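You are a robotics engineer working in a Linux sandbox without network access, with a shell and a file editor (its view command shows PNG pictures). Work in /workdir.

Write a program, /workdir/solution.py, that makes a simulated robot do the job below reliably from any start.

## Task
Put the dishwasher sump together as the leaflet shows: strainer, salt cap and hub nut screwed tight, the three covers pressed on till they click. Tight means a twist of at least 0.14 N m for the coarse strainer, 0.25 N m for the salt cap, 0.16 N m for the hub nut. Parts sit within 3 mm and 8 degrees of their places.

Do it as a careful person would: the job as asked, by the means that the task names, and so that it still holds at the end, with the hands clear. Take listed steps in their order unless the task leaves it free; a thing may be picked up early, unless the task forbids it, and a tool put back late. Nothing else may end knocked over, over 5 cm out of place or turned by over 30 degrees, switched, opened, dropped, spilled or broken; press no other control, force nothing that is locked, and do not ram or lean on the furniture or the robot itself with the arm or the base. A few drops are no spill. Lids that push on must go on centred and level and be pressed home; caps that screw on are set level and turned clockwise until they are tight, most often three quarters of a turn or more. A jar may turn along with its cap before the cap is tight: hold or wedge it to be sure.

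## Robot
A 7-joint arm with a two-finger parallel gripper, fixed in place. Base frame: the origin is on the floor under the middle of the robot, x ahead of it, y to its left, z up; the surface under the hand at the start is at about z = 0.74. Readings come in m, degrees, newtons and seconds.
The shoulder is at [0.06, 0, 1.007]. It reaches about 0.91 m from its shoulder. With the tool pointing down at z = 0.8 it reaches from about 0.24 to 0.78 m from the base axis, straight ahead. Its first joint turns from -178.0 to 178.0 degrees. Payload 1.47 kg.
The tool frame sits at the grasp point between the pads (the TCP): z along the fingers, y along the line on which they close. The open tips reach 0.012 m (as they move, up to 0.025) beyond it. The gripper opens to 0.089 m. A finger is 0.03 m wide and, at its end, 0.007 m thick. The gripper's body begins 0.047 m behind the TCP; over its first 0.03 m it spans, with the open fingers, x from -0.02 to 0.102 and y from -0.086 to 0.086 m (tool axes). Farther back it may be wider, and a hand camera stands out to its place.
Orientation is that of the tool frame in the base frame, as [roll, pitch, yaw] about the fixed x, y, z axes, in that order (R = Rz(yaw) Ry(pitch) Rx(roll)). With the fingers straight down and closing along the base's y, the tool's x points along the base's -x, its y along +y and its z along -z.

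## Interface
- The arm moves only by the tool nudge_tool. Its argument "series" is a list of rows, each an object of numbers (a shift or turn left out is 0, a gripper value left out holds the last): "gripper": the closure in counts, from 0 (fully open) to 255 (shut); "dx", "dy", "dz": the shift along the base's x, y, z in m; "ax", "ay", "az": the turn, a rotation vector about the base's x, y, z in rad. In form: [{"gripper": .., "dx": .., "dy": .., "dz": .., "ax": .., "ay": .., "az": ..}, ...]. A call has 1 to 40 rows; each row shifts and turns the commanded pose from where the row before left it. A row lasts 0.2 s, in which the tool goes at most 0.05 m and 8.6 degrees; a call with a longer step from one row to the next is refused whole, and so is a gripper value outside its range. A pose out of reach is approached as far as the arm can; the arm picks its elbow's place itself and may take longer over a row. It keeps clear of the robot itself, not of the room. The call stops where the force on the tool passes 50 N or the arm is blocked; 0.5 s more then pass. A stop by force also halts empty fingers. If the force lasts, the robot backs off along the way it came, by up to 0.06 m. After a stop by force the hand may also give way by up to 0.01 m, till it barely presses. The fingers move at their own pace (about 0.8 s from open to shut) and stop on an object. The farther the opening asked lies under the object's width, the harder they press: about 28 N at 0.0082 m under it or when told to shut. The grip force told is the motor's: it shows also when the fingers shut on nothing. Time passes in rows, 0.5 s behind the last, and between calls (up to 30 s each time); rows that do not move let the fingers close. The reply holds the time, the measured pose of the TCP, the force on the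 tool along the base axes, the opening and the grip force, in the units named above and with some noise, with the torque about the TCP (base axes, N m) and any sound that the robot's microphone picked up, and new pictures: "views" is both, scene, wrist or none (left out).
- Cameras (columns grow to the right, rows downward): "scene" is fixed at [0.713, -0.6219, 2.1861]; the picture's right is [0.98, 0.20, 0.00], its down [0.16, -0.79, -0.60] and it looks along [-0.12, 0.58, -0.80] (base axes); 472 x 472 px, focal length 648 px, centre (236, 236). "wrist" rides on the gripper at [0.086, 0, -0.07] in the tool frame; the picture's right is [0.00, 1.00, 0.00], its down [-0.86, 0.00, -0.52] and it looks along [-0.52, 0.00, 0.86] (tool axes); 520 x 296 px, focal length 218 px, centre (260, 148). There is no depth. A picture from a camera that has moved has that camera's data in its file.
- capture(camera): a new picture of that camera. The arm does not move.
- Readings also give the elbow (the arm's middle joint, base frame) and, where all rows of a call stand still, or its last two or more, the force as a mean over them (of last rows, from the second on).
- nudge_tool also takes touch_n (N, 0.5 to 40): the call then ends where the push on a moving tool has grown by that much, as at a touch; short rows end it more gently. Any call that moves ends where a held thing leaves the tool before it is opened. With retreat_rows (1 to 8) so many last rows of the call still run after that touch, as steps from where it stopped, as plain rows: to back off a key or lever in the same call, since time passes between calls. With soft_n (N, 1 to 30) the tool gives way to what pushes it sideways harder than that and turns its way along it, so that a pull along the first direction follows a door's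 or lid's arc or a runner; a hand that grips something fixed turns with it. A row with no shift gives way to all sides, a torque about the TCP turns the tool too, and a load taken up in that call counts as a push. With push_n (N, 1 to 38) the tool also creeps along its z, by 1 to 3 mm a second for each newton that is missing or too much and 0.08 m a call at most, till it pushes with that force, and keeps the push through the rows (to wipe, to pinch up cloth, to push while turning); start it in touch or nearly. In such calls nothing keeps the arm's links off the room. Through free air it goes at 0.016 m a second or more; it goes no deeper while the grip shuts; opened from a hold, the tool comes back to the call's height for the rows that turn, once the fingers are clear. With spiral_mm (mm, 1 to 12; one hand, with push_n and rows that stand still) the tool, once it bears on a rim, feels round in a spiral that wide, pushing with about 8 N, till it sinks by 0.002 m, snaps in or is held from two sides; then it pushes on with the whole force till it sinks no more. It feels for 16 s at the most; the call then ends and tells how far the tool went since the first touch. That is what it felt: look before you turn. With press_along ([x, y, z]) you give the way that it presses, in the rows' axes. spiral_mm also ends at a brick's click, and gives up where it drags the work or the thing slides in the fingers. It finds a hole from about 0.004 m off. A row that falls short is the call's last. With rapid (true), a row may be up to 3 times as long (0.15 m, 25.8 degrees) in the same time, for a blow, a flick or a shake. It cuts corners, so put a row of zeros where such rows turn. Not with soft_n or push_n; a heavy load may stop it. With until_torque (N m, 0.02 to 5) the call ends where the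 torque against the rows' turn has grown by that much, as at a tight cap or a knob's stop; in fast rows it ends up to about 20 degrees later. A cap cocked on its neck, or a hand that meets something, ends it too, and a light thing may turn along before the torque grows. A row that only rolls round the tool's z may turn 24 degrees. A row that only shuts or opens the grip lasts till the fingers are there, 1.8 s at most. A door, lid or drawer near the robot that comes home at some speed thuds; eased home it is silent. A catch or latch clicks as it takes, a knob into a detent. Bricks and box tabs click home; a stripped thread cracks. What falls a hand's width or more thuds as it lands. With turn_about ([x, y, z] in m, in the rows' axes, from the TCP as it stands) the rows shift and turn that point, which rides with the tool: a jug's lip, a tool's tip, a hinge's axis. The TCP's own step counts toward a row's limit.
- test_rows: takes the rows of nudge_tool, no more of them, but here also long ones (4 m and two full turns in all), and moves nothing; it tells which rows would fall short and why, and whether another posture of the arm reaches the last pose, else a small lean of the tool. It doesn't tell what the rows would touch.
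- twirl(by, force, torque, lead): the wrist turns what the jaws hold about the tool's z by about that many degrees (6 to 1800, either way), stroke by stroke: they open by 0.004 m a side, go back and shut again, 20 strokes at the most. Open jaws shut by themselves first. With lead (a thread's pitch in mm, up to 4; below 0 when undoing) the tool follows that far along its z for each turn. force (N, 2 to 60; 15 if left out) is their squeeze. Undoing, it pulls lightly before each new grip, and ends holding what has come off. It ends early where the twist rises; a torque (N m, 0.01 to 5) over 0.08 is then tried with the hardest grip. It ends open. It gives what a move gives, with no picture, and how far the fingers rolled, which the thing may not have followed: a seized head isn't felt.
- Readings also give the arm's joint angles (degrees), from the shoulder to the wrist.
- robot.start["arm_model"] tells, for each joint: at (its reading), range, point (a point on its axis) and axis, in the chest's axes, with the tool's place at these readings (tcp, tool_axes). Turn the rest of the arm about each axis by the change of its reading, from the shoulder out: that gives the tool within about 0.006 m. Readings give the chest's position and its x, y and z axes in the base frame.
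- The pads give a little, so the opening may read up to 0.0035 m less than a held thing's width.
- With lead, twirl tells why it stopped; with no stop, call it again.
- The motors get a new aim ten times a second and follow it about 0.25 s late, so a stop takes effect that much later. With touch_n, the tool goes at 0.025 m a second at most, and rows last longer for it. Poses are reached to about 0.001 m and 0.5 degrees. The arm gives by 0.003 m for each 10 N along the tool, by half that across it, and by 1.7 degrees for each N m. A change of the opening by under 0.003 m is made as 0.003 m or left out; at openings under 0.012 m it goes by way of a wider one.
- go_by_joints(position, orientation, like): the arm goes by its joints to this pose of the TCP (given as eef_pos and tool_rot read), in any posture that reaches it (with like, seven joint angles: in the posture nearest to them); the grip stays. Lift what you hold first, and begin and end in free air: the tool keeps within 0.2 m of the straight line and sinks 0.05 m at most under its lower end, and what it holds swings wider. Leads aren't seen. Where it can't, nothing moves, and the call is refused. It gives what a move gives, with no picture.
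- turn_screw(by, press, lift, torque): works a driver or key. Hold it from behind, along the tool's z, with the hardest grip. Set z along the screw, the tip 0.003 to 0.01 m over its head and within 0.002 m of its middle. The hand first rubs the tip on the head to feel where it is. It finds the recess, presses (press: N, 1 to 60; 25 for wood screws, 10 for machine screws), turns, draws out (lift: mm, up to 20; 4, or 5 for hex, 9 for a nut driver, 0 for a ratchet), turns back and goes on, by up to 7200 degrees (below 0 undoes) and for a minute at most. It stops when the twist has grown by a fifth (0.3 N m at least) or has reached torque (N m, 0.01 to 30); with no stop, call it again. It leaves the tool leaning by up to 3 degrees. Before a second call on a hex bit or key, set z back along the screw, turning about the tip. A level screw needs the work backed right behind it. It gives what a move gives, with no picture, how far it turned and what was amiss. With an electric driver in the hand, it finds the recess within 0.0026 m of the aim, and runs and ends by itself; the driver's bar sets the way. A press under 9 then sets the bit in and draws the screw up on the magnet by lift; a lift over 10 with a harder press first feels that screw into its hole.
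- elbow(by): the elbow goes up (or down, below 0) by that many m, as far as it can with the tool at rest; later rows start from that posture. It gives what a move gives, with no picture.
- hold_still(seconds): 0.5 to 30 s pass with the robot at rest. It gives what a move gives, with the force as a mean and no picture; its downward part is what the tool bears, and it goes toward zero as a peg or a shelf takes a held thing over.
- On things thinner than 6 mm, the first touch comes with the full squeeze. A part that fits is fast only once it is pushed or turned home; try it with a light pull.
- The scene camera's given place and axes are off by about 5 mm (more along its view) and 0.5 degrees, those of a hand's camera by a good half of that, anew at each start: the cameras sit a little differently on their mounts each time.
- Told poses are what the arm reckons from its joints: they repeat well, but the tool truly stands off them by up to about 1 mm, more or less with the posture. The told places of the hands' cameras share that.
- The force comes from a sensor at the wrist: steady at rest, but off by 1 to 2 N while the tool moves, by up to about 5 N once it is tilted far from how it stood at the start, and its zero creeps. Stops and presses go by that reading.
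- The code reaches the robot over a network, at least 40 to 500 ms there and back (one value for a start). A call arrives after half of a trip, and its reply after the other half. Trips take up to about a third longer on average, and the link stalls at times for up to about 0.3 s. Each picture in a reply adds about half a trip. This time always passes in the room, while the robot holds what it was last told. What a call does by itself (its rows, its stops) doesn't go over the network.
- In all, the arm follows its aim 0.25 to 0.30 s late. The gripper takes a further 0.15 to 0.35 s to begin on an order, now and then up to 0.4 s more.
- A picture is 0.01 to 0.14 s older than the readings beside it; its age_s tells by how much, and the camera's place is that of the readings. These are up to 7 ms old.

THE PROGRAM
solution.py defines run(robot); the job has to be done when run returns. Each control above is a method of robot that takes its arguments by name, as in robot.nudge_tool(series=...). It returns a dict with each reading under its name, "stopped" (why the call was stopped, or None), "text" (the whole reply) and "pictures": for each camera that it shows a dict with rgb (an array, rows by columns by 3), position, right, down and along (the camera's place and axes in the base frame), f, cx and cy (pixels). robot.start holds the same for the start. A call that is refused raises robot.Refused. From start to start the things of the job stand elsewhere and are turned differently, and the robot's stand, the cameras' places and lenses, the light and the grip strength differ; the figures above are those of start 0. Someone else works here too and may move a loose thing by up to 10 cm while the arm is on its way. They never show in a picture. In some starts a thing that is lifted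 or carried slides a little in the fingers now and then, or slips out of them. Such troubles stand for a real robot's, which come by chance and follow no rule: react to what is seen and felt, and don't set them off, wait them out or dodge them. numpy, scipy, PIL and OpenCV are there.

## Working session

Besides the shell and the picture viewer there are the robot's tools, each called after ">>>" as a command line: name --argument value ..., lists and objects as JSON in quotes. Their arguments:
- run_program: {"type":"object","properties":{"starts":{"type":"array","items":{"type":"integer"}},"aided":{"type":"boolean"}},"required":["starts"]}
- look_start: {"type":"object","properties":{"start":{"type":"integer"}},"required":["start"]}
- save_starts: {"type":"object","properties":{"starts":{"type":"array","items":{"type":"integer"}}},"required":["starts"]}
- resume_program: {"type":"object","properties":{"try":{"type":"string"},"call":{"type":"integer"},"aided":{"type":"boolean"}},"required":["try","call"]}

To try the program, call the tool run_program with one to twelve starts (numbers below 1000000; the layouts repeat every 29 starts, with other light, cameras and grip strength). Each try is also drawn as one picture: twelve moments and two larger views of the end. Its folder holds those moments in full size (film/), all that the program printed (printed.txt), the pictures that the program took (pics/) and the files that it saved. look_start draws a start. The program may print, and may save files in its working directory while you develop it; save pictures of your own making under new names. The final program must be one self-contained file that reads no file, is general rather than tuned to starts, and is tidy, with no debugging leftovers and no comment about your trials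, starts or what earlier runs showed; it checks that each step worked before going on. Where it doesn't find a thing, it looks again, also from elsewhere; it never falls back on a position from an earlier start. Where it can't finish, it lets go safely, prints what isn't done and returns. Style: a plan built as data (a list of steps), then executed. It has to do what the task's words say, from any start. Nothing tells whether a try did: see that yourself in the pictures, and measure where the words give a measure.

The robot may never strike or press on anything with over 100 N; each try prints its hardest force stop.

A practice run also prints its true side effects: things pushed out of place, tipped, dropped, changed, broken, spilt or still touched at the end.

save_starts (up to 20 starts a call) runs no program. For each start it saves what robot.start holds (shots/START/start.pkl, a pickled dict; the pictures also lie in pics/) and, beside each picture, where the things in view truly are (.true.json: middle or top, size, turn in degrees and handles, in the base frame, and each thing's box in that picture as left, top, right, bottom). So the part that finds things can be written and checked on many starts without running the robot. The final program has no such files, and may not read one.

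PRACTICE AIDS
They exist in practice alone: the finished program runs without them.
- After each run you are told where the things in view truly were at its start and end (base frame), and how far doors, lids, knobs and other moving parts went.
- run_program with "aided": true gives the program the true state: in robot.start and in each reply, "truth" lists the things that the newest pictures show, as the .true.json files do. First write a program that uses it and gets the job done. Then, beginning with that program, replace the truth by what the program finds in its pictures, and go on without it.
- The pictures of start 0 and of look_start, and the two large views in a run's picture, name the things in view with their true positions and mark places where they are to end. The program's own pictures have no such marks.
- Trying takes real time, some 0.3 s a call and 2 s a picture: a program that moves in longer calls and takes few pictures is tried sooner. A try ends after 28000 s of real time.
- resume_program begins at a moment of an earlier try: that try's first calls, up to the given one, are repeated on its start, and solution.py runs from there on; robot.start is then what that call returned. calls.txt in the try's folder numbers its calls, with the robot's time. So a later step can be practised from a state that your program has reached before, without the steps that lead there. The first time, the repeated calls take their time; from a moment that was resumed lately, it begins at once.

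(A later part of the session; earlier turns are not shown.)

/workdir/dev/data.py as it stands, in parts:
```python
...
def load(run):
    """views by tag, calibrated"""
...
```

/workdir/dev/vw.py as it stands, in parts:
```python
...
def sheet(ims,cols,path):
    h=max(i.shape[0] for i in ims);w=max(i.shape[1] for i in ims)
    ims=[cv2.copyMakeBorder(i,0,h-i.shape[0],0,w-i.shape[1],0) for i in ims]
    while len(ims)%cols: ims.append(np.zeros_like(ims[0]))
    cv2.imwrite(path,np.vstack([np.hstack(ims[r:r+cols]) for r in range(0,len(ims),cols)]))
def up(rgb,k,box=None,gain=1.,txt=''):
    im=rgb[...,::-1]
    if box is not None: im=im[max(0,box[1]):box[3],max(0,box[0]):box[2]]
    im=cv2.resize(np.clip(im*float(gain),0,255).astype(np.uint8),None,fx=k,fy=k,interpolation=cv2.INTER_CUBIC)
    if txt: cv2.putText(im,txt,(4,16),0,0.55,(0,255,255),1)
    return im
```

```bash
cd /workdir && for f in dev/build.py dev/trace.py dev/rec.py dev/collect.py dev/data.py dev/t1.py dev/vw.py dev/t_plan.py dev/t_loc.py; do echo "### $f"; cat $f; done; ls runs | head -50
```

```text
### dev/build.py
"""python dev/build.py [final] [extra files]: '#DEV ' lines are live in dev builds and dropped in final ones."""
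import sys,glob,os,re
os.chdir('/workdir')
final='final' in sys.argv
src=''.join(open(f).read() for f in sorted(glob.glob('src/*.py')))
if final: src=''.join(l for l in src.splitlines(True) if not l.lstrip().startswith('#DEV '))
else: src=src.replace('#DEV ','')+open('dev/trace.py').read()
if not final: open('dev/lib.py','w').write(src)
for extra in sys.argv[1:]:
    if extra!='final': src+='\n'+open(extra).read()
open('solution.py','w').write(src.rstrip('\n')+'\n')
compile(src,'solution.py','exec')
### dev/trace.py

_LINES=[]; _REC=[None]
def trace(*a):
    with np.printoptions(suppress=True,precision=1,linewidth=200):
        n=len(_REC[0].log)-1 if _REC[0] else 0
        _LINES.append(f'[{n}] '+' '.join(f'{x:.2f}' if isinstance(x,(float,np.floating)) else str(x) for x in a))
def keep(kind,**k):
    if _REC[0]: _REC[0].kept.append((len(_REC[0].log)-1,kind,{a:((b.p,b.R) if isinstance(b,Pose) else b) for a,b in k.items()}))
### dev/rec.py

import pickle as _pk, time as _tm, traceback as _tb
class _Rec:
    def __init__(s,r): s._r=r; s.start=r.start; s.Refused=r.Refused; s.log=[('start',{},r.start)]; s.tag=''; s.kept=[]; _REC[0]=s
    def __getattr__(s,n):
        f=getattr(s._r,n)
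        def g(**k):
            try: o=f(**k)
            except s.Refused as e:
                trace('   REFUSED',n,e); raise
            o['tag']=s.tag; s.log.append((n,k,o))
            known=('clock','eef_pos','tool_rot','contact_force','ft_torque','gripper_width','grasp_force','joint','elbow','chest','mean force')
            extra=[l for l in o['text'].splitlines() if not l.startswith(known) and 'picture' not in l]
            opts={a:b for a,b in k.items() if a not in('series','position','orientation','like','views','press_along')}
            if 'eef_pos' in o and (extra or opts or o['stopped']):
                trace('   ',n,opts,'->',np.array(o['eef_pos'])*1000,'F',o.get('mean force',o['contact_force']),'Tz',o['ft_torque'][2],'w',o['gripper_width']*1000,o['grasp_force'],extra)
            return o
        return g
_run=run
def run(robot):
    robot=_Rec(robot); t0=_tm.time(); c0=_tm.process_time()
    try: _run(robot)
    except Exception: trace(_tb.format_exc()); raise
    finally:
        trace('wall',_tm.time()-t0,'cpu',_tm.process_time()-c0,'pics',sum('wrist' in o.get('pictures',{}) for _,_,o in robot.log))
        open('log.txt','w').write('\n'.join(_LINES)+'\n'); _pk.dump(robot.log,open('log.pkl','wb')); _pk.dump(robot.kept,open('kept.pkl','wb'))
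### dev/collect.py

def run(robot):
    robot=_Rec(robot)
    try: collect(robot)
    finally: _pk.dump(robot.log,open('log.pkl','wb'))
def collect(robot):
    np.set_printoptions(suppress=True,precision=2,linewidth=160)
    arm=Arm(robot); sump=Sump(); T={}; ch=arm.chain
    def upd():
        for _,_,o in robot.log: T.update({t['name']:t for t in o.get('truth',[])})
    def over(q):
        r=ch.radius(q.p)
        return ch.within_reach(q.shifted(Z*max(0,0.98-q.p[2])+ch.outward(q.p)*(np.clip(r,.3,.6)-r)))
    def go(pose,tag='',direct=False):
        robot.tag=tag
        a=ch.solve(pose)
        if a is None: print('no ik',tag); return
        if direct: ok=arm.swing(pose,a)
        else:
            if arm.aim.p[2]<0.97: arm.follow([over(arm.aim)])
            ok=arm.swing(over(pose),ch.solve(over(pose),a)) and arm.follow([pose],look=True)
        if not ok: print('short',tag,arm.stopped,(arm.pose.p-pose.p)*1000,arm.joints)
        return arm.view()
    def above(p,d,lean=31): return arm.gazing(p,d,ch.bearing(p),lean)
    scene=arm.view('scene')
    q=arm.pose; arm.follow([q.shifted(Z*max(0,1.03-q.p[2]))],opening=0.004)
    for g in plate_guesses(scene,ch.shoulder):
        v=go(above(g,0.32),tag='find',direct=True); p=sump_in(v,sump,g)
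        print('guess',g,p is not None)
        if p is not None: break
    upd(); S=T['dishwasher sump']
    if p is None: p=Pose(np.array([*S['centre'][:2],TABLE]),turn(Z,S['yaw']))
    views=[v]; c=p.out([0,-0.01,0.04])
    for dy in (-115,0,115):
        views.append(go(arm.gazing(c,0.26,ch.bearing(c)+dy,8 if dy else 15,10),tag='cal',direct=True))
        p=fit(views,sump,p,(10,10,.3,0,0,5),optics=arm.optics,reaches=(6,5,4,3,3,2,2,1.5,1.5))
    print('sump',p.p*1000-np.array(S['centre'])*1000,heading(p.R[:,0])-S['yaw'],arm.optics.seat.p*1000,np.degrees(rotation_vector(arm.optics.seat.R)),[round(float(agreement([v],sump,p)),2) for v in views])
    for k,(x,y) in enumerate(((.2,-.15),(.42,-.15),(.44,.07),(.24,.07),(-.24,.07),(-.46,.07),(-.44,-.15),(-.2,-.15))):
        go(above(p.out([x,y,0]),0.32),tag='survey',direct=k not in(0,4))
    print(arm.joints)
### dev/data.py
import sys;sys.path.insert(0,'/workdir/dev')
from t1 import *
def load(run):
    """views by tag, calibrated"""
    L=pickle.load(open(f'/workdir/runs/{run}/log.pkl','rb'))
    if isinstance(L[0],tuple): L=[o for _,_,o in L]
    T={}
    for a,b in zip(L,L[1:]):
        for k in ('eef_pos','tool_rot','gripper_width'): b.setdefault(k,a[k])
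    for o in L: T.update({t['name']:t for t in o.get('truth',[])})
    opt=Optics(); V=[(o.get('tag',''),mk(o,opt)) for o in L if 'wrist' in o.get('pictures',{})]
    return L,T,opt,V
def calib(T,opt,views):
    S=T['dishwasher sump']; sump=Sump()
    p=Pose(np.array([*S['centre'][:2],TABLE]),turn(Z,S['yaw']))
    p=search(views[:1],sump,[p],flat_grid(.012,.002),.001)[0][1]
    for k in range(1,len(views)+1):
        p=fit(views[:k],sump,p,(10,10,.3,0,0,5),optics=opt,reaches=(6,5,4,3,3,2,2,1.5,1.5))
    return p
SHAPES={p.name:p.shape for p in PARTS}
def truth_pose(t,shape,views=None):
    """pose from truth; tilt direction searched in views"""
    c=np.array(t['centre'],float)
    if t['name']=='valve ball': return Pose(c-shape.middle)
    if t['tilt']==0:
        c[2]=t['foot_top_z'][0]; return Pose(c,turn(Z,t['yaw']))
    poses=[]
    for az in range(0,360,6):
        R=turn(turn(Z,az)@X,t['tilt']); R=turn(Z,wrap(t['yaw']-heading(R[:,0])))@R if t['name']=='spray arm' and 0 else R
        if t['name']=='spray arm': R=R@turn(Z,t['yaw'])
        poses.append(Pose(c-R@shape.middle,R))
    return search(views,shape,poses,grid(span(.002,.001),span(.002,.001),[0.]),.0007)[0][1]
def near_views(V,c,dmax):
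    return [v for t,v in V if v.shows(c) and 0.05<v.camera.into(c)[2] and np.linalg.norm(v.camera.p-c)<dmax]
_cache={}
def ready(run):
    L,T,opt,V=load(run)
    p=calib(T,opt,[v for t,v in V if t in('sump','find','cal')])
    return L,T,opt,V,p
def labelled(only=None):
    for run,d in pickle.load(open('/workdir/dev/labels.pkl','rb')).items():
        if only and run.split('start')[1] not in only: continue
        L,T,opt,V=load(run); opt.seat=Pose(*d['seat']); p=Pose(*d['sump'])
        v=[v for t,v in V if t][0]; pts=p.out(grid(span(.14,.01),span(.095,.01),[.038]))
        opt.grey=np.median(v.look_up(v.rgb,v.project(pts))[v.shows(pts)],0)
        yield run,L,T,opt,[mk(o,opt) for o in L if 'wrist' in o.get('pictures',{}) and o.get('tag')],p,{n:Pose(*q) for n,q in d['poses'].items()}
### dev/t1.py
import sys;sys.path.insert(0,'/workdir/dev')
from lib import *
from vw import *
np.set_printoptions(suppress=True,precision=2,linewidth=160)
def mk(o,opt):
    return View(o['pictures']['wrist'],opt,Pose(np.array(o['eef_pos']),Rotation.from_euler('xyz',o['tool_rot'],degrees=True).as_matrix()),o['gripper_width'])
def draw(v,items,k=3,box=None,gain=1.3,txt='',mask=False):
    rgb=v.rgb/v.optics.grey*75
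    if mask: rgb=rgb+60*(1-v.open[...,None])*np.array([1,0,0])
    im=up(rgb,k,gain=gain)
    for sh,po,col in items:
        l,n,w,_=v.trace(sh,po)
        for p in v.pixels(l): cv2.circle(im,tuple(((p+.5)*k-.5).round().astype(int).clip(-9999,9999)),1 if k>=3 else 0,col,-1)
    if box is not None:
        c,h=box; c=np.clip(c,h,[520-h,296-h]).astype(int); im=im[int((c[1]-h)*k):int((c[1]+h)*k),int((c[0]-h)*k):int((c[0]+h)*k)].copy()
    if txt: cv2.putText(im,txt,(4,14),0,0.45,(0,255,255),1)
    return im
### dev/vw.py
import cv2,numpy as np,pickle
def sheet(ims,cols,path):
    h=max(i.shape[0] for i in ims);w=max(i.shape[1] for i in ims)
    ims=[cv2.copyMakeBorder(i,0,h-i.shape[0],0,w-i.shape[1],0) for i in ims]
    while len(ims)%cols: ims.append(np.zeros_like(ims[0]))
    cv2.imwrite(path,np.vstack([np.hstack(ims[r:r+cols]) for r in range(0,len(ims),cols)]))
def up(rgb,k,box=None,gain=1.,txt=''):
    im=rgb[...,::-1]
    if box is not None: im=im[max(0,box[1]):box[3],max(0,box[0]):box[2]]
    im=cv2.resize(np.clip(im*float(gain),0,255).astype(np.uint8),None,fx=k,fy=k,interpolation=cv2.INTER_CUBIC)
    if txt: cv2.putText(im,txt,(4,16),0,0.55,(0,255,255),1)
    return im
### dev/t_plan.py
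import sys;sys.path.insert(0,'/workdir/dev')
from data import *
import time
F=pickle.load(open('/workdir/dev/furn.pkl','rb'))
SEAT=dict(zip(PARTS,[('pump',0),('float',0),('valve',3),('pump',0),('float',0),('valve',0),('salt',3),('filter',0),('salt',4),('filter',0),('tower',63.5),('tower',68.5),('tower',89),('tower',92)]))
t0=time.time(); print([len(holds_of(p)) for p in PARTS],time.time()-t0)
for run,L,T,opt,V,p,P in labelled(sys.argv[1].split(',') if len(sys.argv)>1 else None):
    f=[Pose(*a) for a in F[run]]; b=Bench(Sump(),p,f[:2],f[2]); t0=time.time(); s=run[4:]
    b.poses={q:P[q.name] for q in PARTS}; pl=Planner(Chain(L[0]),b)
    for part in PARTS:
        home=b.seat(SEAT[part][0]).shifted(Z*SEAT[part][1]*MM)
        r=pl.transfer(part,b.poses[part],[(0,home@Pose(np.zeros(3),turn(Z,y))) for y in (span(180,7.5)[1:] if part is not SPRAY_ARM else (0,180))])
        s+=f" {part.name.split()[-1][:4]}:"+('NONE' if r is None else f"{angle_between(r[0].pose.axis,-Z):.0f}/{r[0].cost+r[1].cost:.1f}")
        b.poses[part]=home
    print(s,f'{time.time()-t0:.0f}s',flush=True)
### dev/t_loc.py
import sys;sys.path.insert(0,'/workdir/dev')
from data import *
import time
F=pickle.load(open('/workdir/dev/furn.pkl','rb'))
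for run,L,T,opt,V,p,P in labelled(sys.argv[1].split(',') if len(sys.argv)>1 else None):
    f=[Pose(*a) for a in F[run]]; b=Bench(Sump(),p,f[:2],f[2]); t0=time.time(); s=run[4:]
    pts=p.out(grid(span(.68,.004),span(.28,.004)+.02,[0.]))
    for part in sorted(PARTS,key=lambda p:-np.hypot(*p.paint.rich)):
        m,q=b.locate(part,V,pts,.004); tq=P[part.name]; sh=part.shape
        if q is None: s+=f' {part.name}:NONE'; continue
        b.poses[part]=q
        e=np.linalg.norm(q.out(sh.middle)-tq.out(sh.middle))*1000; a=0 if part is BALL else angle_between(q.axis,tq.axis)
        s+=f" {part.name.split()[-1][:4]}:{m:.2f}"+(f"[{e:.0f}mm {a:.0f}d T{tq.tilt:.0f} m{b.refined(part,V,tq)[0]:.2f}]" if e>1.5 or a>4 else '')
    print(s,f'{time.time()-t0:.0f}s',flush=True)
003_start2
004_start2
005_start14
006_start16
007_start12
007_start18
008_start10
008_start2
008_start30
008_start34
008_start36
008_start37
008_start41
008_start42
008_start47
008_start49
008_start54
008_start57
```

View /workdir/start0/pics/000_scene.png

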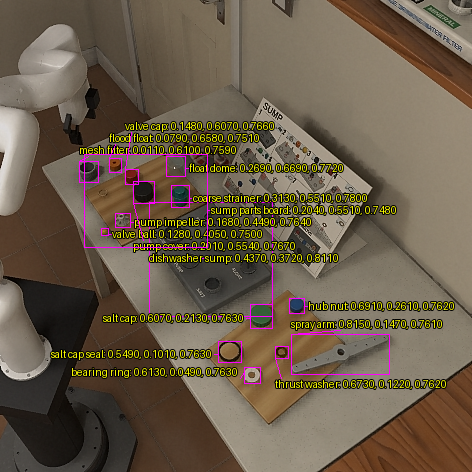

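```bash
cd /workdir && ls v | head -80; python - <<'E'
import pickle,json
L=pickle.load(open('runs/008_start2/log.pkl','rb'))
T={}
for _,_,o in L: T.update({t['name']:t for t in o.get('truth',[])})
for t in T.values(): print({k:v for k,v in t.items() if k!='box'})
print(L[3][0],L[3][1]); print(L[3][2]['text']); print(L[3][2].keys())
E
ls runs/008_start2; cat runs/008_start2/calls.txt | head -8
```

```text
a.png
b.png
m0.png
m1.png
m2.png
{'name': 'dishwasher sump', 'centre': [0.512, 0.215, 0.811], 'size': [0.3, 0.21, 0.142], 'yaw': -45.0, 'tilt': 0, 'foot_top_z': [0.74, 0.882]}
{'name': 'pump impeller', 'centre': [0.115, 0.465, 0.752], 'size': [0.04, 0.04, 0.024], 'yaw': 104.0, 'tilt': 0, 'foot_top_z': [0.74, 0.764]}
{'name': 'mesh filter', 'centre': [0.35, 0.344, 0.771], 'size': [0.05, 0.05, 0.038], 'yaw': -51.0, 'tilt': 0, 'foot_top_z': [0.752, 0.79]}
{'name': 'flood float', 'centre': [0.47, 0.439, 0.751], 'size': [0.036, 0.036, 0.022], 'yaw': 125.0, 'tilt': 0, 'foot_top_z': [0.74, 0.762]}
{'name': 'salt cap seal', 'centre': [0.596, -0.035, 0.763], 'size': [0.056, 0.056, 0.004], 'yaw': -52.0, 'tilt': 0, 'foot_top_z': [0.761, 0.765]}
{'name': 'bearing ring', 'centre': [0.647, -0.1, 0.763], 'size': [0.038, 0.038, 0.005], 'yaw': -52.0, 'tilt': 0, 'foot_top_z': [0.761, 0.766]}
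{'name': 'spray arm', 'centre': [0.754, -0.154, 0.761], 'size': [0.256, 0.044, 0.018], 'yaw': -149.0, 'tilt': 0, 'foot_top_z': [0.752, 0.77]}
{'name': 'thrust washer', 'centre': [0.722, -0.042, 0.762], 'size': [0.03, 0.03, 0.003], 'yaw': -52.0, 'tilt': 0, 'foot_top_z': [0.761, 0.764]}
{'name': 'valve cap', 'centre': [0.219, 0.466, 0.766], 'size': [0.036, 0.036, 0.028], 'yaw': -45.0, 'tilt': 0, 'foot_top_z': [0.752, 0.78]}
{'name': 'pump cover', 'centre': [0.272, 0.413, 0.767], 'size': [0.057, 0.057, 0.031], 'yaw': -45.0, 'tilt': 0, 'foot_top_z': [0.752, 0.783]}
{'name': 'coarse strainer', 'centre': [0.352, 0.168, 0.768], 'size': [0.05, 0.05, 0.056], 'yaw': 36.0, 'tilt': 0, 'foot_top_z': [0.74, 0.796]}
{'name': 'float dome', 'centre': [0.335, 0.527, 0.772], 'size': [0.053, 0.053, 0.04], 'yaw': -60.0, 'tilt': 0, 'foot_top_z': [0.752, 0.792]}
{'name': 'salt cap', 'centre': [0.491, 0.001, 0.751], 'size': [0.056, 0.056, 0.022], 'yaw': 6.0, 'tilt': 0, 'foot_top_z': [0.74, 0.762]}
{'name': 'hub nut', 'centre': [0.733, 0.075, 0.762], 'size': [0.036, 0.036, 0.02], 'yaw': 76.0, 'tilt': 0, 'foot_top_z': [0.752, 0.772]}
{'name': 'sump parts board', 'centre': [0.275, 0.409, 0.748], 'size': [0.24, 0.28, 0.017], 'yaw': -45.0, 'tilt': 0, 'foot_top_z': [0.74, 0.757]}
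{'name': 'sump leaflet', 'centre': [0.72, 0.422, 0.873], 'size': [0.42, 0.193, 0.265], 'yaw': -47.0, 'tilt': 0, 'foot_top_z': [0.74, 1.005]}
{'name': 'spray arm board', 'centre': [0.717, -0.035, 0.752], 'size': [0.24, 0.28, 0.024], 'yaw': -52.0, 'tilt': 0, 'foot_top_z': [0.74, 0.764]}
{'name': 'valve ball', 'centre': [0.232, 0.53, 0.762], 'size': [0.02, 0.02, 0.02], 'yaw': 160.0, 'tilt': 0, 'foot_top_z': [0.752, 0.772]}
{'name': 'dishtowel', 'centre': [0.404, 0.625, 0.768], 'corners': [[0.301, 0.63, 0.758], [0.516, 0.569, 0.754], [0.516, 0.569, 0.754], [0.399, 0.689, 0.771]], 'top_z': 0.816, 'own_corners': [[0.359, 0.608, 0.741], [0.338, 0.673, 0.766], [0.327, 0.638, 0.768], [0.516, 0.569, 0.754]], 'lies_open': 0.16}
nudge_tool {'series': [{}], 'views': 'wrist'}
clock: 6.1
eef_pos: [0.5148, 0.1486, 0.9925]
tool_rot: [179.9, -31.2, 18.0]
contact_force: [0.2, -0.4, -1.0]
mean force: [0.17, -0.38, -0.91]
ft_torque: [0.03, -0.04, 0.03]
gripper_width: 0.0037
grasp_force: 0.0
joint angles: [17.6, -17.3, 0.5, 143.2, -0.1, 22.9, 0.2]
elbow: [0.024, -0.0112, 1.302]
joints allow a turn about the tool's z of: [220.0, -220.0]
chest position: [-0.0001, 0.0, 1.007]
chest axes: [[1.0, 0.0, 0.0], [0.0, 1.0, 0.0], [0.0, 0.0, 1.0]]
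dict_keys(['stopped', 'text', 'clock', 'eef_pos', 'tool_rot', 'contact_force', 'mean force', 'ft_torque', 'gripper_width', 'grasp_force', 'joint angles', 'elbow', "joints allow a turn about the tool's z of", 'chest position', 'chest axes', 'truth', 'pictures', 'tag'])
calls.txt
film
film.png
log.pkl
pics
printed.txt
solution.py
1 1.3 s nudge_tool
2 5.2 s go_by_joints
3 6.1 s nudge_tool
4 12.5 s go_by_joints
5 13.5 s nudge_tool
6 17.0 s go_by_joints
7 18.0 s nudge_tool
8 21.5 s go_by_joints
```

```bash
cd /workdir && python - <<'E'
import sys;sys.path.insert(0,'dev')
from vw import *
L=pickle.load(open('runs/005_start14/log.pkl','rb'))
if isinstance(L[0],tuple): L=[o for _,_,o in L]
P=[o['pictures']['wrist']['rgb'] for o in L if 'wrist' in o.get('pictures',{})]
print(len(P))
sheet([up(p,1,gain=1.3,txt=str(i)) for i,p in enumerate(P[:12])],3,'v/a.png')
E
```

```text
44
```

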